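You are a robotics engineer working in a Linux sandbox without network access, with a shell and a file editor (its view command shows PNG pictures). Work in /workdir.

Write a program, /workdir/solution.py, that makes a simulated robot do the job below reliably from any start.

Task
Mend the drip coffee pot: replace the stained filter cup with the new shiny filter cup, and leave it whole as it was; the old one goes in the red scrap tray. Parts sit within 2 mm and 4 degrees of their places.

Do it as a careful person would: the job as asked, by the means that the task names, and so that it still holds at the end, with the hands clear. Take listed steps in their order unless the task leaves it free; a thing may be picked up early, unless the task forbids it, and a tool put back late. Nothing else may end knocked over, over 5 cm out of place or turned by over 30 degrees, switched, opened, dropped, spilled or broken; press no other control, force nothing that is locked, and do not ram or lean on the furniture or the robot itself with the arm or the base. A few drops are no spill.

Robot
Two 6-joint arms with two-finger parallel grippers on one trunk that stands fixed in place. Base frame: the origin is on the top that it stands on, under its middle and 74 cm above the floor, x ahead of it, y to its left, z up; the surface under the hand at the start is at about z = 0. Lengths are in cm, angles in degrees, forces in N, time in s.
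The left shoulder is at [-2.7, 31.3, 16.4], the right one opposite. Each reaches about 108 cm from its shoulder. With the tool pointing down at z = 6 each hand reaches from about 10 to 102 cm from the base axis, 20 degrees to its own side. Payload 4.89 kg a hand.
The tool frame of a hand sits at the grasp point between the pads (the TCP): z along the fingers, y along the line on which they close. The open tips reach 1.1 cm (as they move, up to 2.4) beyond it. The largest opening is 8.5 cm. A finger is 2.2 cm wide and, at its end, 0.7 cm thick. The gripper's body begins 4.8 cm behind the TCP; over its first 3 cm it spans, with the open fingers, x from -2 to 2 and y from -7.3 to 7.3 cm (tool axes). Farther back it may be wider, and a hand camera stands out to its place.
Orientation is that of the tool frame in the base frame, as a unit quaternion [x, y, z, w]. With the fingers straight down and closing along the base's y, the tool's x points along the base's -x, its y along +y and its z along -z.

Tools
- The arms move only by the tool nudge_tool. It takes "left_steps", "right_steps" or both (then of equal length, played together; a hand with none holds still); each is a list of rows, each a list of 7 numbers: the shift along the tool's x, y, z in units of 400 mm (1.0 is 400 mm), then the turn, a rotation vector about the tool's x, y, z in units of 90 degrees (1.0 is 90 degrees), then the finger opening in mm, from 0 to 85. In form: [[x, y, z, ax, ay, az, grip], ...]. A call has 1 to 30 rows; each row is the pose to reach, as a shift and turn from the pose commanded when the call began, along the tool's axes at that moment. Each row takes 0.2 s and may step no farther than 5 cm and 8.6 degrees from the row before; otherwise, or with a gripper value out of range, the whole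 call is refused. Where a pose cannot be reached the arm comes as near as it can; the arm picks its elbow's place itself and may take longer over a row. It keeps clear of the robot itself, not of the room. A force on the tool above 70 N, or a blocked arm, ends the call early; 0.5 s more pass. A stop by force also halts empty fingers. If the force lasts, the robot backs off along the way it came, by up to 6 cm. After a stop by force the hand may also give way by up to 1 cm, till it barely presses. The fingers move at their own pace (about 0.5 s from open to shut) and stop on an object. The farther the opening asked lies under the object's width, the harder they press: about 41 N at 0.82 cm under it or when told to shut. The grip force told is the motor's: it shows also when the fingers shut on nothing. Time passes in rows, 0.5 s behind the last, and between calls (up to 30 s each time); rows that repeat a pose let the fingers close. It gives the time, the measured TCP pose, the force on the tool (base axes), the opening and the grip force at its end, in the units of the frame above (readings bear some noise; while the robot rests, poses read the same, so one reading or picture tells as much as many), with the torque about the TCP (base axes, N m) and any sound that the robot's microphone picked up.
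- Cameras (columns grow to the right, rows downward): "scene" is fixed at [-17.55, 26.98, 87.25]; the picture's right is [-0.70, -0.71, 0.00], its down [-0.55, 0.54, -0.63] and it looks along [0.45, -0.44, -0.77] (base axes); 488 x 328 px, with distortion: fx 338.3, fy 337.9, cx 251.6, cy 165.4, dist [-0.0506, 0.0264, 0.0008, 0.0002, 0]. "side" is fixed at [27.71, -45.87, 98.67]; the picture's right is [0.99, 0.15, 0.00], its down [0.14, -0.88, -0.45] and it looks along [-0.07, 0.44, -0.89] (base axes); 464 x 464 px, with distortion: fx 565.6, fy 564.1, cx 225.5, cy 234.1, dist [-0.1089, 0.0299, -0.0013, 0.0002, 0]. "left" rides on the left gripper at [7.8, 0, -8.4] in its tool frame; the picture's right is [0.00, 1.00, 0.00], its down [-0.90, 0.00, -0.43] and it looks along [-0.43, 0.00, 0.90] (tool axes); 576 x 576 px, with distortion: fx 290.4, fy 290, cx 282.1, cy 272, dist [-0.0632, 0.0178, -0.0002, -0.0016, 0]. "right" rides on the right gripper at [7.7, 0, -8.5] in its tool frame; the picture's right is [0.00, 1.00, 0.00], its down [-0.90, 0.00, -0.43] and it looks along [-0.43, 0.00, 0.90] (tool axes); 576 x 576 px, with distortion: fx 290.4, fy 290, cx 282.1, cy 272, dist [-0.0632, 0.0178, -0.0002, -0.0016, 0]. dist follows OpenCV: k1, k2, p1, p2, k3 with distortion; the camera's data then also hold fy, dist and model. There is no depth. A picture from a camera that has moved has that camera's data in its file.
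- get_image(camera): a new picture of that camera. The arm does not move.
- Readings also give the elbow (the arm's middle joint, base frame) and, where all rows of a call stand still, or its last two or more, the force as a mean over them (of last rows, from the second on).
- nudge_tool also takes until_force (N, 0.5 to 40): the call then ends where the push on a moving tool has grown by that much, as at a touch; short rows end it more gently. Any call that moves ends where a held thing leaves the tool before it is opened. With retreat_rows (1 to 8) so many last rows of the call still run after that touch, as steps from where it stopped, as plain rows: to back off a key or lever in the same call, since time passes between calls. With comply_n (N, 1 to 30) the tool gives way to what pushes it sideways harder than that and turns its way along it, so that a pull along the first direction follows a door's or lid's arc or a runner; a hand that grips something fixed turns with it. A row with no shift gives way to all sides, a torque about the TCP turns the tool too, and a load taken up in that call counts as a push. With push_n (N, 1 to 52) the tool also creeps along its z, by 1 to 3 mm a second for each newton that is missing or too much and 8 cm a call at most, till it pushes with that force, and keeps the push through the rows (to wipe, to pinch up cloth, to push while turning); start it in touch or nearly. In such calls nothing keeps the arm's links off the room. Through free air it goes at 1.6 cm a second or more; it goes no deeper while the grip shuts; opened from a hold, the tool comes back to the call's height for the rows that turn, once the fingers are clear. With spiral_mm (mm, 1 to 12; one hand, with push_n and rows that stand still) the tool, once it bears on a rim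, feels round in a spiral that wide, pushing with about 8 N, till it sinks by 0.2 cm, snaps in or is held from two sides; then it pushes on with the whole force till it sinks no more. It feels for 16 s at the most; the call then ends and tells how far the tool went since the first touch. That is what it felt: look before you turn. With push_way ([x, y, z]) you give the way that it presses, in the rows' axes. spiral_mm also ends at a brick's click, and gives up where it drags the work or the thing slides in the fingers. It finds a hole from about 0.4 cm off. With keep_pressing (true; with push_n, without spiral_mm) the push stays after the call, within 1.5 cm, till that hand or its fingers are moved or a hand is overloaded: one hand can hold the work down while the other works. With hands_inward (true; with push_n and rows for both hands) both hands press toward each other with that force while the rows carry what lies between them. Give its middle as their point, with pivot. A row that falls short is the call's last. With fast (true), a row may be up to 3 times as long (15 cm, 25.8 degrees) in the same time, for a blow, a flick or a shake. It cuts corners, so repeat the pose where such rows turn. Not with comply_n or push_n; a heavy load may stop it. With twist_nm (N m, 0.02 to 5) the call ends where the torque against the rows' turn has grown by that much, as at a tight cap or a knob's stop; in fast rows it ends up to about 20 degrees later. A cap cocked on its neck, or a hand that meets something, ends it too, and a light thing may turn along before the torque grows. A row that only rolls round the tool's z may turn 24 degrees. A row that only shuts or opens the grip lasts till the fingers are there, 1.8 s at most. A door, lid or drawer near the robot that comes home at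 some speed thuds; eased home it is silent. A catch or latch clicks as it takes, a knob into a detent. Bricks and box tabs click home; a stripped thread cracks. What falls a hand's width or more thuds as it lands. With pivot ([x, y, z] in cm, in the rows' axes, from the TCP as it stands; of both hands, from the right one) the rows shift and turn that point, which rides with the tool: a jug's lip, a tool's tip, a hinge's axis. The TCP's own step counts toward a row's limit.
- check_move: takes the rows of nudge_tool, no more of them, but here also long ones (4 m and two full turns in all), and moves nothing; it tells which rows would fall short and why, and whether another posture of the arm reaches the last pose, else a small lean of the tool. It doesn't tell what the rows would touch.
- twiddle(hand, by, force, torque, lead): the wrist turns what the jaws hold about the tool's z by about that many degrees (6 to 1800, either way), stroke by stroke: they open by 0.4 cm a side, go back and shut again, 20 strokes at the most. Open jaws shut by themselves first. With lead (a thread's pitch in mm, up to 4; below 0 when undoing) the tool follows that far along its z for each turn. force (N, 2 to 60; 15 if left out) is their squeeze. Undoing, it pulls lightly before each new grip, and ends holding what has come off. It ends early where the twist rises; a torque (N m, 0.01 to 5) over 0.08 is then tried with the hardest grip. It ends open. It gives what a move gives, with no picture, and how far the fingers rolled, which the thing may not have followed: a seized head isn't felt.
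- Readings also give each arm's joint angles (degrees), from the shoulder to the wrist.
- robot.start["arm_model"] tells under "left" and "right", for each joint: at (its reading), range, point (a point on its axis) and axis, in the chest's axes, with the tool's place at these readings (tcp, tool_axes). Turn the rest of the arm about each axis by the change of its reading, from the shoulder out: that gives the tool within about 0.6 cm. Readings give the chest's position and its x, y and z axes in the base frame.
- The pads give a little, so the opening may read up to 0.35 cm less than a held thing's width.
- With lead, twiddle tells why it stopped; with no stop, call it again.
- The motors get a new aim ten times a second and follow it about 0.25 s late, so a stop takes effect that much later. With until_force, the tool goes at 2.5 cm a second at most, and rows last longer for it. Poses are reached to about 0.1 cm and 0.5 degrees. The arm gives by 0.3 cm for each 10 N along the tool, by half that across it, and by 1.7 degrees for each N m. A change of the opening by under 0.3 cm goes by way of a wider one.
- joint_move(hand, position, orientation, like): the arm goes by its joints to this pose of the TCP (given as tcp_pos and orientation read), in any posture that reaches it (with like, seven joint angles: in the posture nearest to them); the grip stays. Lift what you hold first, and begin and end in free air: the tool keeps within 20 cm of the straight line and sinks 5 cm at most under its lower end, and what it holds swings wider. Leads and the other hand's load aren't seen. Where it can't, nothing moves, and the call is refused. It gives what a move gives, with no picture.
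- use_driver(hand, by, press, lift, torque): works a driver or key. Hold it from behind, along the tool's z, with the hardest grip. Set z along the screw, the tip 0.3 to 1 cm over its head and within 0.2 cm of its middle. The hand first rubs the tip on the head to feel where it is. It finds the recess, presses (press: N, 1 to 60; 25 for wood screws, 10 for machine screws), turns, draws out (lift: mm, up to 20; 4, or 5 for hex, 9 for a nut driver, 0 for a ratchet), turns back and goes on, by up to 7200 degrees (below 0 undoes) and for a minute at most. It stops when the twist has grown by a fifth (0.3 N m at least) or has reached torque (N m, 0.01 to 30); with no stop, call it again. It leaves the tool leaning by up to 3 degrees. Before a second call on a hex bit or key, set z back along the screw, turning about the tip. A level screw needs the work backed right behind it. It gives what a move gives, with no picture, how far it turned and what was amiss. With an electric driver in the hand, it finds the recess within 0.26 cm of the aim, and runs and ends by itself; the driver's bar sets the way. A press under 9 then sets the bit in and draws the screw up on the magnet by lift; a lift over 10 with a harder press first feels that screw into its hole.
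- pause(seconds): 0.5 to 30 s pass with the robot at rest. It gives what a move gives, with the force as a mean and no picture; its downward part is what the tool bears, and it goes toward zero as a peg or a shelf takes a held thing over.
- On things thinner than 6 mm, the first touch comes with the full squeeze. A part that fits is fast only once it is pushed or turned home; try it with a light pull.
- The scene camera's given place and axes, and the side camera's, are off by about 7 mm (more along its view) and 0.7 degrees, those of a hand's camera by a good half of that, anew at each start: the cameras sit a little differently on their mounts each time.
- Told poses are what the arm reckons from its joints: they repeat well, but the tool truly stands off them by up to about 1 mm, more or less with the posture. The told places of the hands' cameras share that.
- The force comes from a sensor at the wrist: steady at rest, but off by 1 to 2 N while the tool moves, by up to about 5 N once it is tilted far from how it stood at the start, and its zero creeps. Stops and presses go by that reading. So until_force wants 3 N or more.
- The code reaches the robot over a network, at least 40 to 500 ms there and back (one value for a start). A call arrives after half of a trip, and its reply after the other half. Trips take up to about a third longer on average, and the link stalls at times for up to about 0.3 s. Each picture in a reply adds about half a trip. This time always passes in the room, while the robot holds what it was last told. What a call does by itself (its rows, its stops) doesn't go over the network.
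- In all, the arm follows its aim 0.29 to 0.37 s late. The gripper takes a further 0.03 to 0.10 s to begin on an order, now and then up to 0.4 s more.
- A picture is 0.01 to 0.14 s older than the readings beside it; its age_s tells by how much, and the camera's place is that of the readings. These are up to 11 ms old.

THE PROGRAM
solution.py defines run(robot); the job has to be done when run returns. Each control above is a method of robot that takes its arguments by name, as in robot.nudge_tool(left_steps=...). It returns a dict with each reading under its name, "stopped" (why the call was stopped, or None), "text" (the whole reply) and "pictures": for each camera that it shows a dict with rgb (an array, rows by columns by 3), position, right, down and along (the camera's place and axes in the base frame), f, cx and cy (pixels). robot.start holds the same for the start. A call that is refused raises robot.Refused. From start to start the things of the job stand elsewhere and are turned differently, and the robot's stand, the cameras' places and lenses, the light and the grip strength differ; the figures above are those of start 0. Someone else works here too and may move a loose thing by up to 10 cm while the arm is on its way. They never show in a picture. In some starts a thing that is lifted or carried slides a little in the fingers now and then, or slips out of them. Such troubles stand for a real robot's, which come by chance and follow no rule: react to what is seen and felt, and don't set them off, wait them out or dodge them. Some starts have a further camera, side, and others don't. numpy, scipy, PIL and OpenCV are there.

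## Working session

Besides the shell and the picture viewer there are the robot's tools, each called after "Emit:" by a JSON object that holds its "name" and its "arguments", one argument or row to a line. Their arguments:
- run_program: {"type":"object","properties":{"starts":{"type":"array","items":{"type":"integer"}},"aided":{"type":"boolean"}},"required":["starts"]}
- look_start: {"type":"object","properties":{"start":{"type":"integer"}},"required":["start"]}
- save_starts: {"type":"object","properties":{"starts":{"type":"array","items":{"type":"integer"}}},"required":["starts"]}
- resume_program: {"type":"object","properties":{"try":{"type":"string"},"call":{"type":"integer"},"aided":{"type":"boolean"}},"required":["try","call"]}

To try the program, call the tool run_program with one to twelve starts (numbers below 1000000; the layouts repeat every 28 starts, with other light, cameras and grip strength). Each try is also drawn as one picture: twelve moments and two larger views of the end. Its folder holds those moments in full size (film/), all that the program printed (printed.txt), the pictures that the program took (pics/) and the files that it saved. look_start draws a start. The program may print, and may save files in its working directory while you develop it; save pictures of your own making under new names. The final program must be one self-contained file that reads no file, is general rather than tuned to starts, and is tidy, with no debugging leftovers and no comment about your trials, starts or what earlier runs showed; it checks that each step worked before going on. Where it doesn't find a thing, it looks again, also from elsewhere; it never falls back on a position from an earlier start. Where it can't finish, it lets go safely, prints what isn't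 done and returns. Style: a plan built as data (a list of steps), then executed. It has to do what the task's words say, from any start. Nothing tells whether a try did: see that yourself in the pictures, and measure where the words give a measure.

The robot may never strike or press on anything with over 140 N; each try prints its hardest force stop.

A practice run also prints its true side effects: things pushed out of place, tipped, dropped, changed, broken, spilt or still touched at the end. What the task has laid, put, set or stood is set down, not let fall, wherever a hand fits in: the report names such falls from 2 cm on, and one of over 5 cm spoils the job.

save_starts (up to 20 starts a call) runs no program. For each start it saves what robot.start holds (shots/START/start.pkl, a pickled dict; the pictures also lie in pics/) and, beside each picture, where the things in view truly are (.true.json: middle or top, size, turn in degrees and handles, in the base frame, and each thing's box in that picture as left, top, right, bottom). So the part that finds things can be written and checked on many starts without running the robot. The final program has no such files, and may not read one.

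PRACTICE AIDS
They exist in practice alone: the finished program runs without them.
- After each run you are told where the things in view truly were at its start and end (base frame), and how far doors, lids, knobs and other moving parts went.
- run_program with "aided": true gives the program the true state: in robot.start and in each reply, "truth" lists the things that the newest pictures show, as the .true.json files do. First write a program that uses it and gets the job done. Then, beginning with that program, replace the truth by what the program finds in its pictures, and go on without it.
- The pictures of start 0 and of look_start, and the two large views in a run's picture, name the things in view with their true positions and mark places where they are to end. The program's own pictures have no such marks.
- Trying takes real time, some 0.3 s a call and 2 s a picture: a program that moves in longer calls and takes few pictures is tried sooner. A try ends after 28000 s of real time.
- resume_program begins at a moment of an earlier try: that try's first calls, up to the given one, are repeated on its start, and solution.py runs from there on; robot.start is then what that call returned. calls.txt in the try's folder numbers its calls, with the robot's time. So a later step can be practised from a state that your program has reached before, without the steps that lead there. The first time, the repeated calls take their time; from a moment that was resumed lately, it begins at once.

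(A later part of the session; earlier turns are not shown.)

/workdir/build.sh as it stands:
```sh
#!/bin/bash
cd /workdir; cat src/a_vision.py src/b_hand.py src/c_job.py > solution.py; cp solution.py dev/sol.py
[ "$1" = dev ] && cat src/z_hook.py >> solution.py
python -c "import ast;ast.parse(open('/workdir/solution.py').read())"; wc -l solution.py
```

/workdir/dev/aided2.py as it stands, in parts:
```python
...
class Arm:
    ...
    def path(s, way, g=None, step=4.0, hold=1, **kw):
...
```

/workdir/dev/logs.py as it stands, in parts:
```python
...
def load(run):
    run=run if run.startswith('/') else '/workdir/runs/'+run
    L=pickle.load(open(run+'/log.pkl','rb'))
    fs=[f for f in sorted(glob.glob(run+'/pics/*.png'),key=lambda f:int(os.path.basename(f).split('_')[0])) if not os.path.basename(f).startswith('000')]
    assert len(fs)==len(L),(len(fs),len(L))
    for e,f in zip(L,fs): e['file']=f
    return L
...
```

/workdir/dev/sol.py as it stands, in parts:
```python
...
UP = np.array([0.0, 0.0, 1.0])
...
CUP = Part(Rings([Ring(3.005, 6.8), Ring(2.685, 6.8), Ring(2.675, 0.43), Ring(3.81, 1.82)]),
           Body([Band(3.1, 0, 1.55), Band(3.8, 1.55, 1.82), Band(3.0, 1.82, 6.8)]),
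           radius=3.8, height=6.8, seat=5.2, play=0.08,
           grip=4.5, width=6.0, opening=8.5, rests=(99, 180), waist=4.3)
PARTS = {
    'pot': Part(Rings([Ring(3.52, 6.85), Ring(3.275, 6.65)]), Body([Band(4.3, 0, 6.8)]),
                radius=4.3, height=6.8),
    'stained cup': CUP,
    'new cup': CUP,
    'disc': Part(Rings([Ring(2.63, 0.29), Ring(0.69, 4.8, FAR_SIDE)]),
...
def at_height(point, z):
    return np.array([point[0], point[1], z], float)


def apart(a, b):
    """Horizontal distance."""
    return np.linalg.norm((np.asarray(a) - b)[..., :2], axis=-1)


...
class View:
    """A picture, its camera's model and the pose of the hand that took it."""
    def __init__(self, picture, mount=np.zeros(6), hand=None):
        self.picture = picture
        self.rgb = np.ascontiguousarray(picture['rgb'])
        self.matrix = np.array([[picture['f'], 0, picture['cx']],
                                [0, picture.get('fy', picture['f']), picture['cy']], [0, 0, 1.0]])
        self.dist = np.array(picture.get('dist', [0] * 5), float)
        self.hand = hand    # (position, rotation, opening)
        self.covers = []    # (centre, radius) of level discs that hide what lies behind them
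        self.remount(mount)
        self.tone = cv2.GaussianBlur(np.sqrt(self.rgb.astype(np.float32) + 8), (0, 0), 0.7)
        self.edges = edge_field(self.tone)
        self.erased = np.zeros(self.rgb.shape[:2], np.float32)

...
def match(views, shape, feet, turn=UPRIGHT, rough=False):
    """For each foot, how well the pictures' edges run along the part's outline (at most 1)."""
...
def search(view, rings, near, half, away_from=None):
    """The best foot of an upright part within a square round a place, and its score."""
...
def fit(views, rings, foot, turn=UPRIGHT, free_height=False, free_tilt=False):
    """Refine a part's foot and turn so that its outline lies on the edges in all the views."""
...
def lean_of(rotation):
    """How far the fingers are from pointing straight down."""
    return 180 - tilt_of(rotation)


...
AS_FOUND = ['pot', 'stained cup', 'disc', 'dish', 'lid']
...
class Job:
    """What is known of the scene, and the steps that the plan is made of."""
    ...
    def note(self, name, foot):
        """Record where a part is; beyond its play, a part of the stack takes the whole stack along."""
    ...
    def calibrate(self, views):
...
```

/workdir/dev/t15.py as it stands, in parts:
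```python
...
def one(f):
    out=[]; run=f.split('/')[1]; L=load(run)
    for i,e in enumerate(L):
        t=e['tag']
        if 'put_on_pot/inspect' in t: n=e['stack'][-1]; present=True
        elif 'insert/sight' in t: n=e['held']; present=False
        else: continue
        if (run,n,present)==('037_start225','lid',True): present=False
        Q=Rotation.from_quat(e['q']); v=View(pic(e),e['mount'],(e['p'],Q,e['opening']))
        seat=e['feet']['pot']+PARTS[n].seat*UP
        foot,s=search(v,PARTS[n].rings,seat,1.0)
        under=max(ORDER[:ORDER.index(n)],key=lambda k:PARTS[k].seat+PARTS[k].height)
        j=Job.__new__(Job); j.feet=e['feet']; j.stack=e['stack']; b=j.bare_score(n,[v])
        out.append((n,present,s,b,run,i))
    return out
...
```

Emit:
{"name": "run_program", "arguments": {
  "starts": [138,144,147],
  "aided": true
}}

```text
start 138: the program ran to its end; ended at 316 s after 188 calls; force stops 0; side effects: none; picture: runs/042_start138/film.png
truly, at the start (base frame, cm): drip pot middle [15.7, -11.6, 4.2], turned -90.0 degrees; shiny filter cup middle [18.7, -23.9, 4.2], turned -180.0 degrees; drip pot lid middle [15.7, -11.5, 14.5], turned -90.0 degrees; stained filter cup middle [15.7, -11.5, 9.4], turned -90.0 degrees; scrap top [17.7, 15.7, 0.4], turned -95.0 degrees; drip coffee pot leaflet middle [37.8, -4.9, 13.3], turned -93.0 degrees; dial middle [70.0, -14.0, 20.8], turned to 0.0 degrees (shut 0.0, open 355.0); kitchen timer middle [70.0, -14.0, 17.7], turned 0.0 degrees; kitchen scale middle [73.0, -40.0, 16.9], turned 0.0 degrees; coffee board middle [15.7, -11.5, 0.4], turned -90.0 degrees
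truly, at the end (base frame, cm): drip pot middle [15.7, -11.7, 4.2], turned -90.0 degrees; shiny filter cup middle [15.7, -11.6, 9.4], turned -94.0 degrees; drip pot lid middle [15.7, -11.6, 14.5], turned -89.0 degrees; stained filter cup middle [17.8, 15.4, 3.8], turned -90.0 degrees; scrap top [17.7, 15.7, 0.4], turned -95.0 degrees; drip coffee pot leaflet middle [37.8, -4.9, 13.3], turned -93.0 degrees; coffee board middle [15.7, -11.5, 0.4], turned -90.0 degrees
truly, parts that move: dial turns from 0 (shut) to 355 (open) degrees: 0 at the start, 0 to 0 on the way, 0 at the end; bag clip jaw turns from 0 (shut) to 110 (open) degrees: -0 at the start, -0 to -0 on the way, -0 at the end
Done: the pot is whole with the new cup, and the stained cup is in the tray. @188

start 144: the program ran to its end; ended at 387 s after 188 calls; force stops 0; side effects: none; picture: runs/042_start144/film.png
truly, at the start (base frame, cm): drip pot middle [17.6, -11.2, 4.2], turned -95.0 degrees; shiny filter cup middle [19.5, -23.7, 4.2], turned 175.0 degrees; drip pot lid middle [17.6, -11.1, 14.5], turned -95.0 degrees; stained filter cup middle [17.6, -11.1, 9.4], turned -95.0 degrees; scrap top [16.6, 16.7, 0.4], turned -92.0 degrees; dial middle [70.0, -14.0, 20.8], turned to 0.0 degrees (shut 0.0, open 355.0); drip coffee pot leaflet middle [39.2, -10.1, 13.3], turned -87.0 degrees; kitchen timer middle [70.0, -14.0, 17.7], turned 0.0 degrees; kitchen scale middle [73.0, -40.0, 16.9], turned 0.0 degrees; kitchen scale tare button middle [78.5, -48.6, 17.9], slid to -0.0 (shut 0.0, open 0.2); empty can middle [87.0, -10.0, 21.9], turned 0.0 degrees
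truly, at the end (base frame, cm): drip pot middle [17.6, -11.2, 4.2], turned -95.0 degrees; shiny filter cup middle [17.6, -11.1, 9.4], turned -96.0 degrees; drip pot lid middle [17.6, -11.1, 14.5], turned -95.0 degrees; stained filter cup middle [16.7, 16.3, 3.8], turned -95.0 degrees; scrap top [16.6, 16.7, 0.4], turned -92.0 degrees; drip coffee pot leaflet middle [39.2, -10.1, 13.3], turned -87.0 degrees; coffee board middle [17.6, -11.1, 0.4], turned -95.0 degrees
truly, parts that move: dial turns from 0 (shut) to 355 (open) degrees: 0 at the start, 0 to 0 on the way, 0 at the end; kitchen scale tare button slides from 0 (shut) to 2 (open) mm: -0 at the start, -0 to -0 on the way, -0 at the end; bag clip jaw turns from 0 (shut) to 110 (open) degrees: -0 at the start, -0 to -0 on the way, -0 at the end
Done: the pot is whole with the new cup, and the stained cup is in the tray. @188

start 147: the program ran to its end; ended at 404 s after 189 calls; force stops 0; side effects: none; picture: runs/042_start147/film.png
truly, at the start (base frame, cm): drip pot middle [15.7, -11.6, 4.2], turned -90.0 degrees; shiny filter cup middle [18.7, -23.9, 4.2], turned -180.0 degrees; drip pot lid middle [15.7, -11.5, 14.5], turned -90.0 degrees; stained filter cup middle [15.7, -11.5, 9.4], turned -90.0 degrees; scrap top [15.3, 16.8, 0.4], turned -106.0 degrees; dial middle [70.0, -14.0, 20.8], turned to 0.0 degrees (shut 0.0, open 355.0); kitchen timer middle [70.0, -14.0, 17.7], turned 0.0 degrees; drip coffee pot leaflet middle [40.1, -16.7, 13.3], turned -100.0 degrees; empty can middle [87.0, -10.0, 21.9], turned 0.0 degrees; empty can middle [84.0, -23.0, 21.9], turned 0.0 degrees; kitchen scale middle [73.0, -40.0, 16.9], turned 0.0 degrees; kitchen scale tare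 button middle [78.5, -48.6, 17.9], slid to -0.0 (shut 0.0, open 0.2)
truly, at the end (base frame, cm): drip pot middle [15.7, -11.6, 4.2], turned -90.0 degrees; shiny filter cup middle [15.7, -11.5, 9.4], turned -90.0 degrees; drip pot lid middle [15.8, -11.5, 14.5], turned -90.0 degrees; stained filter cup middle [15.5, 16.4, 3.8], turned -87.0 degrees; scrap top [15.3, 16.8, 0.4], turned -106.0 degrees; drip coffee pot leaflet middle [40.1, -16.7, 13.3], turned -100.0 degrees; coffee board middle [15.7, -11.5, 0.4], turned -90.0 degrees
truly, parts that move: dial turns from 0 (shut) to 355 (open) degrees: 0 at the start, 0 to 0 on the way, 0 at the end; kitchen scale tare button slides from 0 (shut) to 2 (open) mm: -0 at the start, -0 to -0 on the way, -0 at the end; bag clip jaw turns from 0 (shut) to 110 (open) degrees: -0 at the start, -0 to -0 on the way, -0 at the end
Done: the pot is whole with the new cup, and the stained cup is in the tray. @189
```

```bash
cd /workdir && cp dev/final_v3.py solution.py; d=$(ls -d runs/*_start138 | tail -1); echo $d; grep -n "solve_mount" $d/trace.txt; awk '/put_on_pot/{f=1} f' $d/trace.txt | grep -v "reach " | cut -c1-210 | sed 's/transfer\///; s/put_on_pot\///' | grep -v -E "look_down_on/travel|carry_over/travel" | head -120
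```

```text
runs/042_start138
56:     solve_mount [ 0.11 -0.13  0.49 -0.01  0.3  -0.42]
85:     solve_mount [ 0.12 -0.15  0.52 -0.01  0.28 -0.41]
107 PIC 29 insert/sight/look_down_on/look
     search pot half 2.0 d [0. 0. 0.] score 0.94
     fit pot n1 [ 15.58 -11.64   0.81] d [-0.03  0.02  0.01] tilt 0.0
109 PIC 30 insert/carry_over/look
     fit stained cup n1 [ 15.48 -11.69  12.93] d [-0.1  -0.06 -0.01] tilt 0.0
     search pot half 1.0 d [0. 0. 0.] score 0.88
110 insert/lower t200 [ 15.67 -11.57  17.47] err [-0.04  0.03  0.03] yaw 0 op 6.0 F [0.9, -0.4, -0.7]  HELD err [-0.03 -0.09  0.06] tilt 0 
111 insert/lower t203 [ 15.67 -11.57  12.64] err [-0.02 -0.04  0.03] yaw 0 op 6.0 F [0.6, 0.0, 0.0]  HELD err [-0.05 -0.07  0.03] tilt 0 
112 insert/lower t207 [ 15.67 -11.57   9.7 ] err [0.05 0.   0.92] yaw -0 op 6.0 F [0.6, -0.2, 0.6] stopped in row 17 (left hand): HELD err [-0.07 -0.03  0.08] tilt 0 
  LOWER new cup 0.08 hang [ 0.08 -0.06  4.54]
113 let_go t209 [ 15.72 -11.57  10.62] err [0. 0. 0.] yaw -0 op 8.48 F [0.6, -0.1, 0.2]   
114 let_go t211 [ 15.72 -11.57  17.08] err [-0.04  0.02 -0.03] yaw -0 op 8.48 F [0.5, 0.0, 0.0]   
115 PIC 31 let_go/look
     search stained cup half 0.3 d [-0.08  0.    0.  ] score 0.91
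     search stained cup half 0.3 d [0.24 0.08 0.  ] score 0.11
117 PIC 32 inspect/look_down_on/look
     search stained cup half 1.0 d [0. 0. 0.] score 0.92
     fit stained cup n2 [ 15.55 -11.65   6.02] d [-0.03 -0.01  0.02] tilt 0.1
     fit stained cup n1 [ 15.55 -11.65   6.01] d [-0.03 -0.01  0.01] tilt 0.0
120 PIC 33 pick/sight/look_down_on/look
     search disc half 2.0 d [0. 0. 0.] score 0.97
     fit disc n1 [13.05  1.55  0.8 ] d [ 0.04  0.01 -0.  ] tilt 0.0
122 pick/travel t218 [13.05  1.55 10.  ] err [-0.02  0.05  0.  ] yaw -15 op 2.28 F [0.5, -0.1, 0.5]   
123 PIC 34 pick/look
     search disc half 0.16 d [0. 0. 0.] score 0.88
     search disc half 0.8 d [0. 0. 0.] score 0.88
     fit disc n2 [13.05  1.54  0.8 ] d [ 0.   -0.01  0.  ] tilt 0.0
124 pick t220 [13.05  1.54  6.3 ] err [ 0.01 -0.03  0.01] yaw -15 op 2.28 F [0.5, -0.1, 0.5]   
125 pick t222 [13.06  1.51  6.31] err [ 0.01 -0.01  0.02] yaw -15 op 1.4 F [0.7, -0.1, 1.2]   
126 pick t223 [13.05  1.54  6.6 ] err [ 0.05 -0.05 -0.09] yaw -15 op 1.4 F [0.4, 0.2, -0.2]  HELD err [-0.11  0.01 -0.02] tilt 0 
127 pick t224 [13.05  1.54  7.33] err [0.02 0.07 0.01] yaw -15 op 1.4 F [0.6, 0.2, -0.3]  HELD err [-0.04  0.03  0.01] tilt 0 
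128 pick t227 [13.05  1.54 20.9 ] err [-0.05  0.05  0.01] yaw -15 op 1.4 F [0.4, 0.1, 0.0]  HELD err [-0.14 -0.02 -0.02] tilt 0 
130 PIC 35 insert/sight/look_down_on/look
     search stained cup half 2.0 d [0. 0. 0.] score 0.93
     fit stained cup n1 [ 15.54 -11.64   6.01] d [-0.01  0.    0.01] tilt 0.0
132 PIC 36 insert/carry_over/look
     fit disc n1 [ 15.65 -11.66  15.38] d [ 0.05 -0.09  0.  ] tilt 0.0
     search stained cup half 1.0 d [0.09 0.   0.  ] score 0.84
133 insert/lower t234 [ 15.57 -11.55  20.91] err [ 0.06 -0.03  0.  ] yaw -0 op 1.4 F [1.0, 0.0, -0.1]  HELD err [-0.06 -0.06 -0.02] tilt 0 
134 insert/lower t236 [ 15.57 -11.55  18.83] err [-0.03  0.   -0.07] yaw -0 op 1.4 F [0.8, -0.3, 0.2]  HELD err [-0.05 -0.07  0.03] tilt 0 
136 insert/lower t247 [ 15.57 -11.55  11.1 ] err [-0.01  0.02  0.79] yaw 0 op 1.4 F [0.4, 0.0, 1.0] stopped in row 20 (left hand): HELD err [-0.13 -0.11 -0.04] tilt 0 
  LOWER disc -0.04 hang [ 0.   -0.09  5.53]
137 let_go t248 [ 15.56 -11.53  11.89] err [0. 0. 0.] yaw 0 op 2.32 F [0.4, 0.2, 0.6]   
138 let_go t250 [ 15.56 -11.53  17.  ] err [0.02 0.07 0.  ] yaw 0 op 2.32 F [0.5, 0.2, 0.2]   
139 PIC 37 let_go/look
     search disc half 0.3 d [-0.08  0.08  0.  ] score 0.52
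     search disc half 0.3 d [-0.08 -0.32  0.  ] score 0.38
141 PIC 38 inspect/look_down_on/look
     search disc half 1.0 d [0.   0.08 0.  ] score 0.70
144 PIC 39 pick/sight/look_down_on/look
     search dish half 2.0 d [ 0.1 -0.1  0. ] score 0.91
     fit dish n1 [ 10.59 -24.61   0.8 ] d [-0.05  0.04  0.  ] tilt 0.0
146 pick/travel t257 [ 10.59 -24.61   7.6 ] err [ 0.01 -0.04 -0.01] yaw -0 op 2.0 F [0.4, 0.0, 0.6]   
147 PIC 40 pick/look
     search dish half 0.16 d [0. 0. 0.] score 0.89
     search dish half 0.8 d [0. 0. 0.] score 0.89
     fit dish n2 [ 10.58 -24.61   0.8 ] d [-0.01 -0.    0.  ] tilt 0.0
148 pick t259 [ 10.58 -24.61   4.1 ] err [ 0.01 -0.01  0.02] yaw 0 op 2.0 F [0.9, 0.3, 0.4]   
149 pick t261 [ 10.59 -24.62   4.12] err [0. 0. 0.] yaw 0 op 1.28 F [0.7, 0.2, 0.7]   
150 pick t262 [ 10.58 -24.61   4.4 ] err [ 0.02  0.01 -0.05] yaw -0 op 1.28 F [0.6, 0.3, 0.0]  HELD err [-0.13 -0.03  0.03] tilt 1 
151 pick t263 [ 10.58 -24.61   5.12] err [-0.01  0.03  0.05] yaw -0 op 1.28 F [0.5, 0.1, -0.4]  HELD err [-0.14  0.03 -0.05] tilt 0 
152 pick t266 [ 10.58 -24.61  18.5 ] err [-0.01 -0.04  0.01] yaw -0 op 1.28 F [0.2, 0.2, -0.4]  HELD err [-0.14  0.06 -0.01] tilt 0 
154 PIC 41 insert/sight/look_down_on/look
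     search stained cup half 2.0 d [0.   0.08 0.  ] score 0.84
     fit stained cup n1 [ 15.54 -11.6    6.01] d [-0.   -0.04  0.01] tilt 0.0
156 PIC 42 insert/carry_over/look
     fit dish n1 [ 15.63 -11.71  15.19] d [ 0.01 -0.06  0.  ] tilt 0.0
     search stained cup half 1.0 d [0. 0. 0.] score 0.80
157 insert/lower t272 [ 15.57 -11.56  18.51] err [0.04 0.03 0.  ] yaw -0 op 1.28 F [0.7, 0.2, -0.1]  HELD err [-0.1   0.   -0.01] tilt 0 
158 insert/lower t274 [ 15.57 -11.56  16.62] err [-0.05 -0.02  0.  ] yaw 0 op 1.28 F [0.7, 0.2, 0.4]  HELD err [-0.09 -0.05  0.  ] tilt 0 
159 insert/lower t278 [ 15.57 -11.56  14.1 ] err [-0.    0.01  0.8 ] yaw 0 op 1.28 F [0.6, 0.1, 1.5] stopped in row 15 (left hand): HELD err [-0.13 -0.01 -0.02] tilt 0 
  LOWER dish -0.02 hang [ 0.01 -0.06  3.32]
160 let_go t279 [ 15.57 -11.55  14.9 ] err [ 0.   -0.01  0.  ] yaw 0 op 2.0 F [0.4, 0.2, 0.5]   
161 let_go t281 [ 15.57 -11.56  18.38] err [-0.01  0.   -0.01] yaw 0 op 2.0 F [0.4, 0.1, -0.1]   
162 PIC 43 let_go/look
     search dish half 0.3 d [0. 0. 0.] score 0.81
     search dish half 0.3 d [-0.32  0.24  0.  ] score 0.02
164 PIC 44 inspect/look_down_on/look
     search dish half 1.0 d [0. 0. 0.] score 0.92
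     fit dish n2 [ 15.56 -11.6   11.63] d [-0.03  0.03  0.03] tilt 0.3
     fit dish n1 [ 15.55 -11.6   11.61] d [-0.03  0.04  0.01] tilt 0.0
167 PIC 45 pick/sight/look_down_on/look
     search lid half 2.0 d [ 0.  -0.1  0. ] score 0.84
     fit lid n1 [19.94  0.56  0.8 ] d [0.   0.02 0.  ] tilt 0.0
169 pick/travel t288 [19.94  0.56  9.5 ] err [ 0.04 -0.1  -0.08] yaw 0 op 2.81 F [0.6, 0.1, 0.7]   
170 PIC 46 pick/look
     search lid half 0.16 d [0.08 0.   0.  ] score 0.80
     search lid half 0.8 d [0.08 0.   0.  ] score 0.80
     fit lid n2 [19.95  0.57  0.81] d [0.01 0.01 0.01] tilt 0.0
171 pick t290 [19.95  0.57  6.11] err [0.03 0.   0.01] yaw -0 op 2.81 F [0.9, 0.4, 0.7]   
172 pick t292 [19.98  0.57  6.12] err [0.   0.   0.01] yaw -0 op 1.8 F [0.6, 0.2, 0.8]   
173 pick t293 [19.95  0.57  6.41] err [ 0.02 -0.03  0.04] yaw -0 op 1.8 F [0.7, -0.1, 0.0]  HELD err [-0.15 -0.06  0.03] tilt 0 
174 pick t294 [19.95  0.57  7.13] err [-0.03  0.08  0.  ] yaw 0 op 1.8 F [0.8, 0.0, -0.1]  HELD err [-0.14  0.04  0.01] tilt 1 
175 pick t297 [19.95  0.57 21.8 ] err [-0.06  0.04 -0.01] yaw -0 op 1.8 F [0.9, -0.3, -0.1]  HELD err [-0.12 -0.    0.07] tilt 0 
177 PIC 47 insert/sight/look_down_on/look
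     search dish half 2.0 d [0. 0. 0.] score 0.93
     fit dish n1 [ 15.56 -11.6   11.61] d [ 0.01 -0.01  0.01] tilt 0.0
179 PIC 48 insert/carry_over/look
     fit lid n1 [ 15.61 -11.63  16.42] d [ 0.02 -0.04  0.  ] tilt 0.0
180 insert/lower t303 [ 15.59 -11.58  21.74] err [ 0.04 -0.01  0.  ] yaw -0 op 1.8 F [0.7, 0.3, 0.1]  HELD err [-0.1  -0.03  0.02] tilt 0 
181 insert/lower t305 [ 15.59 -11.58  20.02] err [-0.03 -0.03  0.05] yaw 0 op 1.8 F [0.6, 0.0, 0.2]  HELD err [-0.12 -0.05  0.05] tilt 0 
182 insert/lower t309 [ 15.59 -11.58  16.7 ] err [-0.04  0.04  0.83] yaw 0 op 1.8 F [0.7, 0.2, 1.1] stopped in row 20 (left hand): HELD err [-0.17  0.02  0.01] tilt 0 
  LOWER lid 0.01 hang [ 0.02 -0.04  5.32]
183 let_go t311 [ 15.55 -11.54  17.53] err [0. 0. 0.] yaw 0 op 2.81 F [0.6, 0.3, 0.7]   
184 let_go t312 [ 15.55 -11.54  20.91] err [-0.03  0.03 -0.01] yaw 0 op 2.81 F [0.7, 0.0, 0.1]   
185 PIC 49 let_go/look
     search lid half 0.3 d [ 0.   -0.08  0.  ] score 0.78
     search lid half 0.3 d [-0.24 -0.16  0.  ] score 0.26
187 PIC 50 inspect/look_down_on/look
     search lid half 1.0 d [-0.08  0.    0.  ] score 0.80
     fit lid n2 [ 15.56 -11.61  12.23] d [0.05 0.02 0.03] tilt 0.5
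     fit lid n1 [ 15.53 -11.61  12.2 ] d [0.02 0.03 0.  ] tilt 0.0
188 withdraw t316 [ 22.66 -11.71  38.  ] err [-0.04  0.05  0.  ] yaw -0 op 8.48 F [0.8, -0.2, 0.3]   
!!! Done: the pot is whole with the new cup, and the stained cup is in the tray.
```

```bash
cd /workdir && grep -h solve_mount runs/042_start144/trace.txt runs/042_start147/trace.txt; cat > dev/t17.py <<'E'
import sys,glob,json; sys.path[:0]=['dev']
from sol import *
np.set_printoptions(precision=3,suppress=True,linewidth=200)
def V(f,m):
    c=json.load(open(f[:-3]+'json')); c['rgb']=cv2.imread(f)[...,::-1]; return View(c,np.array(m))
def go(run,m,items):
    print(run)
    for n,name in items:
        v=V(f'runs/{run}/pics/{n:03d}_left.png',m); p=PARTS[name]
        foot,s=search(v,p.rings,at_height(v.eye,0.8+p.seat),2.0)
        print('  ',n,name,fit([v],p.rings,foot)[0],'%.2f'%s)
go('040_start138',[0.12,-0.15,0.52,-0.01,0.28,-0.41],[(25,'lid'),(28,'lid'),(52,'dish'),(73,'stained cup'),(96,'stained cup'),(130,'pot'),(142,'new cup'),(156,'new cup'),(169,'new cup'),(183,'new cup'),(194,'dish'),(208,'dish'),(217,'dish'),(226,'dish'),(236,'lid')])
E
python dev/t17.py; grep -E "fit (lid|dish|pot|stained)" runs/042_start138/trace.txt | head -24
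```

```text
     solve_mount [ 0.25  0.2  -0.69 -0.33 -0.35 -0.32]
     solve_mount [ 0.26  0.22 -0.71 -0.32 -0.35 -0.32]
     solve_mount [ 0.3   0.17 -0.64 -0.47 -0.1   0.05]
     solve_mount [ 0.3   0.19 -0.66 -0.45 -0.08  0.06]
040_start138
   25 lid [ 15.573 -11.556  12.202] 0.78
   28 lid [ 15.564 -11.54   12.201] 0.84
   52 dish [ 15.571 -11.59   11.61 ] 0.92
   73 stained cup [ 15.553 -11.557   6.008] 0.90
   96 stained cup [ 15.555 -11.58    6.011] 0.71
   130 pot [ 15.572 -11.573   0.807] 0.92
   142 new cup [ 15.497 -11.609   6.012] 0.91
   156 new cup [ 15.488 -11.626   6.009] 0.93
   169 new cup [ 15.487 -11.582   6.011] 0.84
   183 new cup [ 15.476 -11.561   6.007] 0.85
   194 dish [ 15.488 -11.497  11.609] 0.95
   208 dish [ 15.479 -11.541  11.606] 0.94
   217 dish [ 15.516 -11.545  11.605] 0.94
   226 dish [ 15.482 -11.532  11.604] 0.94
   236 lid [ 15.4   -11.559  12.201] 0.82
     fit lid n1 [ 15.46 -11.92  12.2 ] d [0.01 0.06 0.  ] tilt 0.0
     fit lid n1 [ 15.73 -11.67  12.2 ] d [-0.06 -0.02 -0.  ] tilt 0.0
     fit lid n1 [ 15.58 -11.81  12.2 ] d [-0.1  -0.05  0.  ] tilt 0.0
     fit lid n1 [ 15.77 -11.55  12.2 ] d [-0.06 -0.03  0.  ] tilt 0.0
     fit lid n1 [ 15.83 -11.77  12.2 ] d [0.16 0.07 0.  ] tilt 0.0
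     fit lid n1 [ 15.39 -11.57  12.2 ] d [0.03 0.11 0.  ] tilt 0.0
     fit lid n1 [ 15.63 -11.6   12.2 ] d [0.04 0.08 0.  ] tilt 0.0
     fit stained cup n1 [ 18.38 -24.56   0.8 ] d [0.01 0.06 0.  ] tilt 0.0
     fit stained cup n1 [ 18.56 -24.26   0.8 ] d [0.03 0.05 0.  ] tilt 0.0
     fit stained cup n1 [ 18.45 -24.39   0.8 ] d [0.08 0.07 0.  ] tilt 0.0
     fit stained cup n1 [ 18.69 -24.17   0.81] d [-0.04  0.06  0.01] tilt 0.0
     fit stained cup n1 [ 18.54 -24.5    0.81] d [-0.07 -0.04  0.01] tilt 0.0
     fit stained cup n1 [ 18.31 -24.31   0.8 ] d [0.06 0.04 0.  ] tilt 0.0
     fit stained cup n1 [ 18.37 -24.39   0.81] d [0.   0.07 0.01] tilt 0.0
     fit lid n1 [ 15.57 -11.56  12.2 ] d [-0.02 -0.    0.  ] tilt 0.0
     fit lid n1 [ 15.56 -11.53  12.2 ] d [-0.03  0.02  0.  ] tilt 0.0
     fit lid n1 [ 15.62 -11.57  12.2 ] d [ 0.03 -0.01  0.  ] tilt 0.0
     fit lid n1 [ 15.58 -11.54  12.2 ] d [-0.01  0.02  0.  ] tilt 0.0
     fit lid n1 [ 15.59 -11.56  12.2 ] d [-0. -0.  0.] tilt 0.0
     fit lid n1 [ 15.58 -11.59  12.2 ] d [-0.01 -0.03  0.  ] tilt 0.0
     fit lid n1 [ 15.57 -11.54  12.2 ] d [-0.02  0.02  0.  ] tilt 0.0
     fit stained cup n1 [ 18.57 -23.98   0.8 ] d [ 0.01  0.01 -0.  ] tilt 0.0
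     fit stained cup n1 [ 18.55 -23.99   0.8 ] d [-0.01 -0.01  0.  ] tilt 0.0
     fit stained cup n1 [ 18.56 -23.99   0.8 ] d [-0. -0. -0.] tilt 0.0
```

```bash
cd /workdir && cat > dev/t16.py <<'E'
import sys,glob,json; sys.path[:0]=['dev']
from sol import *
from multiprocessing import Pool
np.set_printoptions(precision=2,suppress=True,linewidth=200,sign=' ',floatmode='fixed')
def V(f,m=np.zeros(6)):
    c=json.load(open(f[:-3]+'json')); c['rgb']=cv2.imread(f)[...,::-1]; return View(c,np.array(m))
def one(d):
    fs=sorted(f for f in glob.glob(d+'/pics/*.png') if '/000_' not in f)
    views=[V(f) for f in fs[1:8]]
    j=Job.__new__(Job); j.feet={}; j.stack=list(AS_FOUND); j.off_axis=dict.fromkeys(PARTS,np.zeros(3))
    j.hand=type('H',(),{})()
    c=views[2].eye+[10,0,0]
    lid,_=search(views[2],PARTS['lid'].rings,at_height(views[6].eye,12.2),3)
    cup,_=search(views[2],CUP.rings,at_height(lid,0.8),17,away_from=lid)
    j.note('lid',lid); j.note('new cup',cup)
    try: j.calibrate(views)
    except Setback as e: return d,str(e)
    m=j.hand.mount; axis=j.feet['pot']; seq=[]
    for f in fs[8:]:
        c=json.load(open(f[:-3]+'json'))
        if apart(c['position'],axis)>2.0: continue
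        v=V(f,m); best=None
        for name in ('pot','new cup','dish','lid'):
            p=PARTS[name]; foot,s=search(v,p.rings,axis+p.seat*UP,0.8)
            if best is None or s>best[0]: best=(s,name,foot)
        s,name,foot=best
        if s>0.6: seq.append((name,fit([v],PARTS[name].rings,foot)[0][:2]))
    names=[n for n,_ in seq]
    if 'pot' not in names: return d,'no pot '+str(names)
    k=len(names)-1-names[::-1].index('pot'); pot=seq[k][1]
    last={n:[p for m_,p in seq[k:] if m_==n] for n in ('new cup','dish','lid')}
    return d,(seq[0][1]-pot,*[np.mean(last[n][-2:],0)-pot if last[n] else np.full(2,np.nan) for n in last])
R=Pool(2).map(one,sorted(sum([glob.glob(f'runs/{n}_start*') for n in sys.argv[1:]],[])))
A=[]
for d,r in R:
    if isinstance(r,str): print(d,r); continue
    A.append(r); print(d[5:],'lid0',r[0],' '.join('%s %s %.2f'%(n,x,np.linalg.norm(x)) for n,x in zip(('cup','dish','lid'),r[1:])))
A=np.array(A); print('mean',np.nanmean(A,0).ravel(),'\nstd',np.nanstd(A,0).ravel(),'\nmax',np.nanmax(np.linalg.norm(A,axis=-1),0))
E
time python dev/t16.py 033 039 040 042
```

```text
033_start112 lid0 [-0.01  0.03] cup [ 0.05 -0.09] 0.11 dish [ 0.24 -0.23] 0.33 lid [ 0.53 -0.30] 0.61
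033_start113 lid0 [-0.02 -0.04] cup [-0.02 -0.09] 0.10 dish [ 0.03 -0.10] 0.11 lid [ 0.03 -0.02] 0.03
033_start114 lid0 [-0.02  0.04] cup [-0.03  0.01] 0.03 dish [-0.01  0.02] 0.02 lid [ 0.05  0.00] 0.05
033_start115 lid0 [-0.02 -0.03] cup [-0.01  0.06] 0.06 dish [-0.01  0.04] 0.04 lid [-0.02  0.05] 0.05
033_start116 lid0 [-0.00 -0.02] cup [-0.02  0.01] 0.03 dish [-0.07 -0.00] 0.07 lid [ 0.01 -0.03] 0.03
033_start117 lid0 [ 0.02 -0.12] cup [ 0.02 -0.04] 0.05 dish [-0.01 -0.03] 0.03 lid [-0.00 -0.02] 0.02
033_start118 lid0 [-0.05  0.02] cup [ 0.06  0.00] 0.06 dish [ 0.04 -0.02] 0.04 lid [ 0.06 -0.09] 0.11
033_start119 lid0 [-0.01 -0.06] cup [-0.02 -0.06] 0.06 dish [-0.01  0.00] 0.01 lid [-0.04 -0.04] 0.06
033_start120 lid0 [-0.01 -0.04] cup [-0.04  0.01] 0.04 dish [-0.01  0.01] 0.02 lid [-0.09  0.06] 0.11
033_start121 lid0 [ 0.01 -0.02] cup [ 0.00 -0.00] 0.00 dish [-0.05  0.02] 0.05 lid [-0.07 -0.03] 0.08
033_start122 lid0 [-0.01 -0.01] cup [-0.10  0.03] 0.10 dish [-0.08  0.04] 0.09 lid [-0.04 -0.06] 0.07
033_start123 lid0 [-0.01 -0.00] cup [ 0.03  0.02] 0.03 dish [ 0.02  0.02] 0.03 lid [ 0.03 -0.07] 0.08
039_start124 lid0 [ 0.00 -0.00] cup [-0.03  0.06] 0.07 dish [-0.03 -0.02] 0.03 lid [ 0.01 -0.03] 0.03
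039_start125 lid0 [-0.02 -0.08] cup [-0.01  0.04] 0.04 dish [ 0.05 -0.00] 0.05 lid [ 0.03  0.06] 0.07
039_start126 lid0 [-0.01 -0.02] cup [ 0.04  0.06] 0.07 dish [ 0.06 -0.02] 0.06 lid [ 0.03 -0.04] 0.05
039_start127 lid0 [ 0.02  0.01] cup [ 0.07  0.01] 0.07 dish [ 0.07 -0.03] 0.08 lid [ 0.03  0.00] 0.03
039_start128 lid0 [-0.01 -0.01] cup [-0.02 -0.01] 0.02 dish [-0.04  0.05] 0.06 lid [-0.03  0.06] 0.07
039_start129 lid0 [ 0.01 -0.02] cup [-0.05 -0.02] 0.05 dish [ 0.02 -0.02] 0.03 lid [ 0.06 -0.07] 0.09
039_start130 lid0 [ 0.02 -0.05] cup [ 0.00 -0.00] 0.00 dish [ 0.00 -0.01] 0.01 lid [ 0.00  0.03] 0.03
039_start131 lid0 [-0.01  0.03] cup [-0.04 -0.11] 0.12 dish [-0.03 -0.01] 0.03 lid [-0.01 -0.00] 0.01
039_start132 lid0 [-0.02  0.00] cup [-0.05 -0.04] 0.06 dish [-0.06  0.01] 0.06 lid [-0.03 -0.01] 0.04
039_start133 lid0 [-0.01  0.00] cup [ 0.01 -0.02] 0.02 dish [ 0.04 -0.06] 0.08 lid [-0.06 -0.07] 0.09
039_start134 lid0 [-0.02  0.04] cup [-0.03 -0.02] 0.04 dish [-0.03 -0.06] 0.07 lid [ 0.04 -0.08] 0.09
039_start135 lid0 [ 0.01 -0.04] cup [ 0.00 -0.00] 0.00 dish [ 0.04 -0.07] 0.08 lid [ 0.04 -0.11] 0.11
040_start136 lid0 [ 0.02  0.03] cup [ 0.01 -0.00] 0.01 dish [-0.04  0.01] 0.04 lid [-0.02  0.01] 0.02
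040_start137 lid0 [-0.03  0.02] cup [-0.08 -0.04] 0.09 dish [-0.08 -0.04] 0.09 lid [-0.03 -0.03] 0.04
040_start138 lid0 [-0.01  0.04] cup [-0.09  0.01] 0.09 dish [-0.07  0.04] 0.08 lid [-0.17  0.02] 0.17
040_start139 lid0 [ 0.02  0.02] cup [-0.12  0.01] 0.12 dish [-0.14  0.02] 0.14 lid [ 0.04 -0.09] 0.10
040_start140 lid0 [-0.05  0.04] cup [-0.05  0.02] 0.06 dish [-0.06  0.01] 0.07 lid [-0.03  0.01] 0.03
040_start141 lid0 [-0.00  0.01] cup [-0.01  0.02] 0.02 dish [ 0.02  0.04] 0.04 lid [-0.04  0.08] 0.09
040_start142 lid0 [-0.02  0.00] cup [-0.03  0.00] 0.03 dish [ 0.02  0.02] 0.03 lid [ 0.02  0.03] 0.03
040_start143 lid0 [ 0.01  0.00] cup [ 0.03 -0.02] 0.03 dish [-0.01 -0.06] 0.06 lid [ 0.04 -0.02] 0.04
040_start144 lid0 [ 0.01 -0.00] cup [-0.03  0.01] 0.03 dish [-0.05  0.10] 0.11 lid [-0.06  0.01] 0.06
040_start145 lid0 [ 0.00 -0.02] cup [-0.09  0.01] 0.09 dish [-0.08 -0.05] 0.09 lid [-0.07 -0.07] 0.10
040_start146 lid0 [ 0.01  0.05] cup [ 0.02 -0.02] 0.03 dish [-0.07 -0.00] 0.07 lid [-0.01 -0.08] 0.08
040_start147 lid0 [ 0.01  0.01] cup [-0.09  0.01] 0.09 dish [-0.09 -0.01] 0.09 lid [-0.08 -0.10] 0.12
042_start138 lid0 [-0.01  0.09] cup [-0.05  0.03] 0.06 dish [-0.03  0.04] 0.04 lid [-0.06  0.03] 0.06
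042_start144 lid0 [-0.00  0.04] cup [-0.01  0.02] 0.03 dish [-0.05 -0.01] 0.05 lid [-0.01 -0.05] 0.05
042_start147 lid0 [-0.01  0.03] cup [-0.02  0.02] 0.03 dish [-0.02  0.02] 0.03 lid [ 0.06  0.01] 0.06
mean [-0.01 -0.00 -0.02 -0.00 -0.01 -0.01  0.00 -0.03] 
std [ 0.02  0.04  0.04  0.04  0.06  0.05  0.10  0.07] 
max [ 0.12  0.12  0.33  0.61]
real	2m40.203s
user	5m8.193s
sys	0m4.394s
```

```bash
cd /workdir && cat > dev/t18.py <<'E'
import sys,glob,json; sys.path[:0]=['dev']
from sol import *
np.set_printoptions(precision=3,suppress=True,linewidth=200)
import pickle
L=pickle.load(open('runs/042_start138/log.pkl','rb')); e=L[48]
Q=Rotation.from_quat(e['q']); off=Q.inv().apply(np.array(e['cam']['position'])-e['p']); ax=Q.inv().as_matrix()@np.array([e['cam'][k] for k in ('right','down','along')]).T
def V(f,m,op):
    c=json.load(open(f[:-3]+'json')); c['rgb']=cv2.imread(f)[...,::-1]
    R=Rotation.from_matrix(np.array([c[k] for k in ('right','down','along')]).T@np.linalg.inv(ax)); p=np.array(c['position'])-R.apply(off)
    return View(c,np.array(m),(p,R,op)),p,R
m=[0.12,-0.15,0.52,-0.01,0.28,-0.41]; rings=PARTS['lid'].rings
def hang(run,ns):
  for n in ns:
    v,p,R=V(f'runs/{run}/pics/{n:03d}_left.png',m,1.8)
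    f0=p+R.apply([0,0,5.3])
    a,_=fit([v],rings,f0); b,_=fit([v],rings,f0,free_height=True); c,t=fit([v],rings,f0,free_height=True,free_tilt=True)
    print(run,n,'tcp',p,'lean %.2f'%lean_of(R),'fixed',a-f0,'%.2f'%match([v],rings,a[None])[0],'freeh',b-f0,'%.2f'%match([v],rings,b[None])[0],'tilt',c-f0,t.as_rotvec(degrees=True))
hang('040_start138',[41,208,210,217,219,226,228])
fs=sorted(glob.glob('runs/042_start138/pics/*_left.png')); hang('042_start138',[int(f.split('/')[-1][:3]) for f in fs[-4:-2]])
for n,z in ((197,0.8),(200,0.8),(234,12.2)):
    v,p,R=V(f'runs/040_start138/pics/{n:03d}_left.png',m,2.8)
    near=at_height(v.eye if n==197 else p,z); foot,s=search(v,rings,near,1.5); print(n,'tcp',p,fit([v],rings,foot)[0],'%.2f'%s)
E
python dev/t18.py; ls runs/040_start138/film | head -20
```

```text
040_start138 41 tcp [20.     0.597 21.761] lean 0.19 fixed [ 0.04  -0.021  0.001] 0.78 freeh [ 0.014 -0.014  0.035] 0.76 tilt [ 0.02  -0.06   0.036] [-0.792 -0.087  0.   ]
040_start138 208 tcp [ 22.479 -11.502  21.808] lean 0.21 fixed [-0.011 -0.023  0.004] 0.72 freeh [-0.062 -0.009  0.101] 0.72 tilt [-0.062 -0.048  0.424] [-0.71  -4.728  0.   ]
040_start138 210 tcp [ 15.549 -11.542  21.838] lean 0.22 fixed [ 0.001 -0.018  0.004] 0.64 freeh [-0.06  -0.014  0.095] 0.60 tilt [-0.051 -0.045  0.384] [-0.599 -4.429  0.   ]
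040_start138 217 tcp [ 22.53  -11.564  21.779] lean 0.29 fixed [ 0.037 -0.033  0.003] 0.68 freeh [-0.099 -0.041  0.15 ] 0.76 tilt [-0.108 -0.093  0.141] [-1.009  0.281  0.   ]
040_start138 219 tcp [ 15.53  -11.518  21.822] lean 0.38 fixed [ 0.049 -0.002  0.002] 0.56 freeh [-0.103 -0.     0.162] 0.61 tilt [-0.091 -0.016  0.328] [-0.248 -2.663  0.   ]
040_start138 226 tcp [ 22.55  -11.488  21.783] lean 0.43 fixed [-0.028 -0.044 -0.001] 0.63 freeh [-0.094 -0.051  0.236] 0.72 tilt [-0.107 -0.097  0.18 ] [-1.058  1.236  0.   ]
040_start138 228 tcp [ 15.558 -11.564  21.726] lean 0.11 fixed [-0.035  0.016  0.002] 0.30 freeh [-0.219  0.028  0.199] 0.47 tilt [-0.235  0.013  0.155] [-0.364  1.163  0.   ]
042_start138 209 tcp [ 22.584 -11.654  21.786] lean 0.22 fixed [-0.011 -0.027  0.004] 0.68 freeh [-0.078 -0.026  0.094] 0.70 tilt [-0.075 -0.056  0.397] [-0.564 -4.458  0.   ]
042_start138 211 tcp [ 15.63 -11.59  21.74] lean 0.11 fixed [-0.026 -0.026  0.004] 0.65 freeh [-0.063 -0.025  0.064] 0.62 tilt [-0.058 -0.023  0.111] [ 0.043 -0.811  0.   ]
197 tcp [26.892  0.641 18.345] [19.917  0.634  0.801] 0.83
200 tcp [19.868  0.693  9.559] [19.961  0.646  0.801] 0.79
234 tcp [ 15.609 -11.507  20.999] [ 15.42  -11.569  12.2  ] 0.77
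00_0s.png
01_18s.png
02_46s.png
03_76s.png
04_98s.png
05_119s.png
06_147s.png
07_177s.png
08_208s.png
09_258s.png
10_304s.png
11_338s.png
```

```bash
cd /workdir && ./build.sh && cmp solution.py dev/final_v3.py && cmp solution.py runs/040_start147/solution.py && echo same && tail -5 solution.py
```

```text
1419 solution.py
same
            attempt(robot, job, Step('draw back', Job.recover))
            attempt(robot, job, PLAN[-1])
            print('Not done: ' + '; '.join(left.description for left in PLAN[index:-1]))
            return
    print('Done: the pot is whole with the new cup, and the stained cup is in the tray.')
```

Emit:
{"name": "run_program", "arguments": {
  "starts": [148,149,150,151]
}}

```text
start 148: the program ran to its end; ended at 414 s after 186 calls; force stops 0; side effects: none; picture: runs/043_start148/film.png
truly, at the start (base frame, cm): drip pot middle [39.3, -3.4, 4.2], turned 90.0 degrees; shiny filter cup middle [36.3, 8.9, 4.2], turned 0.0 degrees; drip pot lid middle [39.3, -3.5, 14.5], turned 90.0 degrees; stained filter cup middle [39.3, -3.5, 9.4], turned 90.0 degrees; scrap top [38.9, -34.6, 0.4], turned 74.0 degrees; red scrap tray middle [38.9, -34.6, 1.4], turned 74.0 degrees; drip coffee pot leaflet middle [17.4, -3.8, 13.3], turned 85.0 degrees
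truly, at the end (base frame, cm): drip pot middle [39.3, -3.4, 4.2], turned 90.0 degrees; shiny filter cup middle [39.2, -3.5, 9.4], turned 90.0 degrees; drip pot lid middle [39.3, -3.4, 14.5], turned 90.0 degrees; stained filter cup middle [39.0, -34.3, 3.8], turned 90.0 degrees; scrap top [38.9, -34.6, 0.4], turned 74.0 degrees; coffee board middle [39.3, -3.5, 0.4], turned 90.0 degrees; drip coffee pot leaflet middle [19.2, -4.2, 13.3], turned 89.0 degrees
truly, parts that move: bag clip jaw turns from 0 (shut) to 110 (open) degrees: -0 at the start, -0 to -0 on the way, -0 at the end
Done: the pot is whole with the new cup, and the stained cup is in the tray.

start 149: the program ran to its end; ended at 316 s after 188 calls; force stops 0; side effects: none; picture: runs/043_start149/film.png
truly, at the start (base frame, cm): drip pot middle [15.7, -11.6, 4.2], turned -90.0 degrees; shiny filter cup middle [18.7, -23.9, 4.2], turned 180.0 degrees; drip pot lid middle [15.7, -11.5, 14.5], turned -90.0 degrees; stained filter cup middle [15.7, -11.5, 9.4], turned -90.0 degrees; scrap top [16.2, 17.8, 0.4], turned -103.0 degrees; drip coffee pot leaflet middle [39.3, -8.9, 13.3], turned -91.0 degrees; dial middle [70.0, -14.0, 20.8], turned to 0.0 degrees (shut 0.0, open 355.0); kitchen timer middle [70.0, -14.0, 17.7], turned 0.0 degrees; coffee board middle [15.7, -11.5, 0.4], turned -90.0 degrees
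truly, at the end (base frame, cm): drip pot middle [15.7, -11.6, 4.2], turned -90.0 degrees; shiny filter cup middle [15.7, -11.5, 9.4], turned -90.0 degrees; drip pot lid middle [15.7, -11.6, 14.5], turned -90.0 degrees; stained filter cup middle [16.3, 17.6, 3.8], turned -90.0 degrees; scrap top [16.2, 17.8, 0.4], turned -103.0 degrees; drip coffee pot leaflet middle [39.3, -8.9, 13.3], turned -91.0 degrees; coffee board middle [15.7, -11.5, 0.4], turned -90.0 degrees
truly, parts that move: dial turns from 0 (shut) to 355 (open) degrees: 0 at the start, 0 to 0 on the way, 0 at the end; bag clip jaw turns from 0 (shut) to 110 (open) degrees: -0 at the start, -0 to -0 on the way, -0 at the end
Done: the pot is whole with the new cup, and the stained cup is in the tray.

start 150: the program ran to its end; ended at 313 s after 188 calls; force stops 0; side effects: none; picture: runs/043_start150/film.png
truly, at the start (base frame, cm): drip pot middle [15.7, -11.6, 4.2], turned -90.0 degrees; shiny filter cup middle [18.7, -23.9, 4.2], turned -180.0 degrees; drip pot lid middle [15.7, -11.5, 14.5], turned -90.0 degrees; stained filter cup middle [15.7, -11.5, 9.4], turned -90.0 degrees; scrap top [15.6, 16.0, 0.4], turned -110.0 degrees; dial middle [70.0, -14.0, 20.8], turned to 0.0 degrees (shut 0.0, open 355.0); drip coffee pot leaflet middle [39.7, -5.8, 13.3], turned -92.0 degrees; kitchen timer middle [70.0, -14.0, 17.7], turned 0.0 degrees; kitchen scale tare button middle [78.5, -48.6, 17.9], slid to -0.0 (shut 0.0, open 0.2); empty can middle [84.0, -23.0, 21.9], turned 0.0 degrees; kitchen scale middle [73.0, -40.0, 16.9], turned 0.0 degrees; empty can middle [87.0, -10.0, 21.9], turned 0.0 degrees
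truly, at the end (base frame, cm): drip pot middle [15.7, -11.6, 4.2], turned -90.0 degrees; shiny filter cup middle [15.7, -11.6, 9.4], turned -90.0 degrees; drip pot lid middle [15.7, -11.5, 14.5], turned -90.0 degrees; stained filter cup middle [15.7, 15.6, 3.8], turned -90.0 degrees; scrap top [15.6, 16.0, 0.4], turned -110.0 degrees; drip coffee pot leaflet middle [39.7, -5.8, 13.3], turned -92.0 degrees; coffee board middle [15.7, -11.5, 0.4], turned -90.0 degrees
truly, parts that move: dial turns from 0 (shut) to 355 (open) degrees: 0 at the start, 0 to 0 on the way, 0 at the end; kitchen scale tare button slides from 0 (shut) to 2 (open) mm: -0 at the start, -0 to -0 on the way, -0 at the end; bag clip jaw turns from 0 (shut) to 110 (open) degrees: -0 at the start, -0 to -0 on the way, -0 at the end
Done: the pot is whole with the new cup, and the stained cup is in the tray.

start 151: the program ran to its end; ended at 385 s after 189 calls; force stops 0; side effects: none; picture: runs/043_start151/film.png
truly, at the start (base frame, cm): drip pot middle [25.7, -11.6, 4.2], turned -90.0 degrees; shiny filter cup middle [28.7, -23.9, 4.2], turned -180.0 degrees; drip pot lid middle [25.7, -11.5, 14.5], turned -90.0 degrees; stained filter cup middle [25.7, -11.5, 9.4], turned -90.0 degrees; scrap top [25.7, 15.5, 0.4], turned -96.0 degrees; drip coffee pot leaflet middle [48.8, -14.7, 13.3], turned -98.0 degrees; dial middle [80.0, -14.0, 20.8], turned to 0.0 degrees (shut 0.0, open 355.0); kitchen timer middle [80.0, -14.0, 17.7], turned 0.0 degrees; kitchen scale middle [83.0, -40.0, 16.9], turned 0.0 degrees; empty can middle [97.0, -10.0, 21.9], turned 0.0 degrees; coffee board middle [25.7, -11.5, 0.4], turned -90.0 degrees
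truly, at the end (base frame, cm): drip pot middle [25.7, -11.6, 4.2], turned -90.0 degrees; shiny filter cup middle [25.7, -11.5, 9.4], turned -90.0 degrees; drip pot lid middle [25.7, -11.6, 14.5], turned -90.0 degrees; stained filter cup middle [25.8, 15.2, 3.8], turned -90.0 degrees; scrap top [25.7, 15.5, 0.4], turned -96.0 degrees; drip coffee pot leaflet middle [48.8, -14.7, 13.3], turned -98.0 degrees; coffee board middle [25.7, -11.5, 0.4], turned -90.0 degrees
truly, parts that move: dial turns from 0 (shut) to 355 (open) degrees: 0 at the start, 0 to 0 on the way, 0 at the end; bag clip jaw turns from 0 (shut) to 110 (open) degrees: -0 at the start, -0 to -0 on the way, -0 at the end
Done: the pot is whole with the new cup, and the stained cup is in the tray.
```

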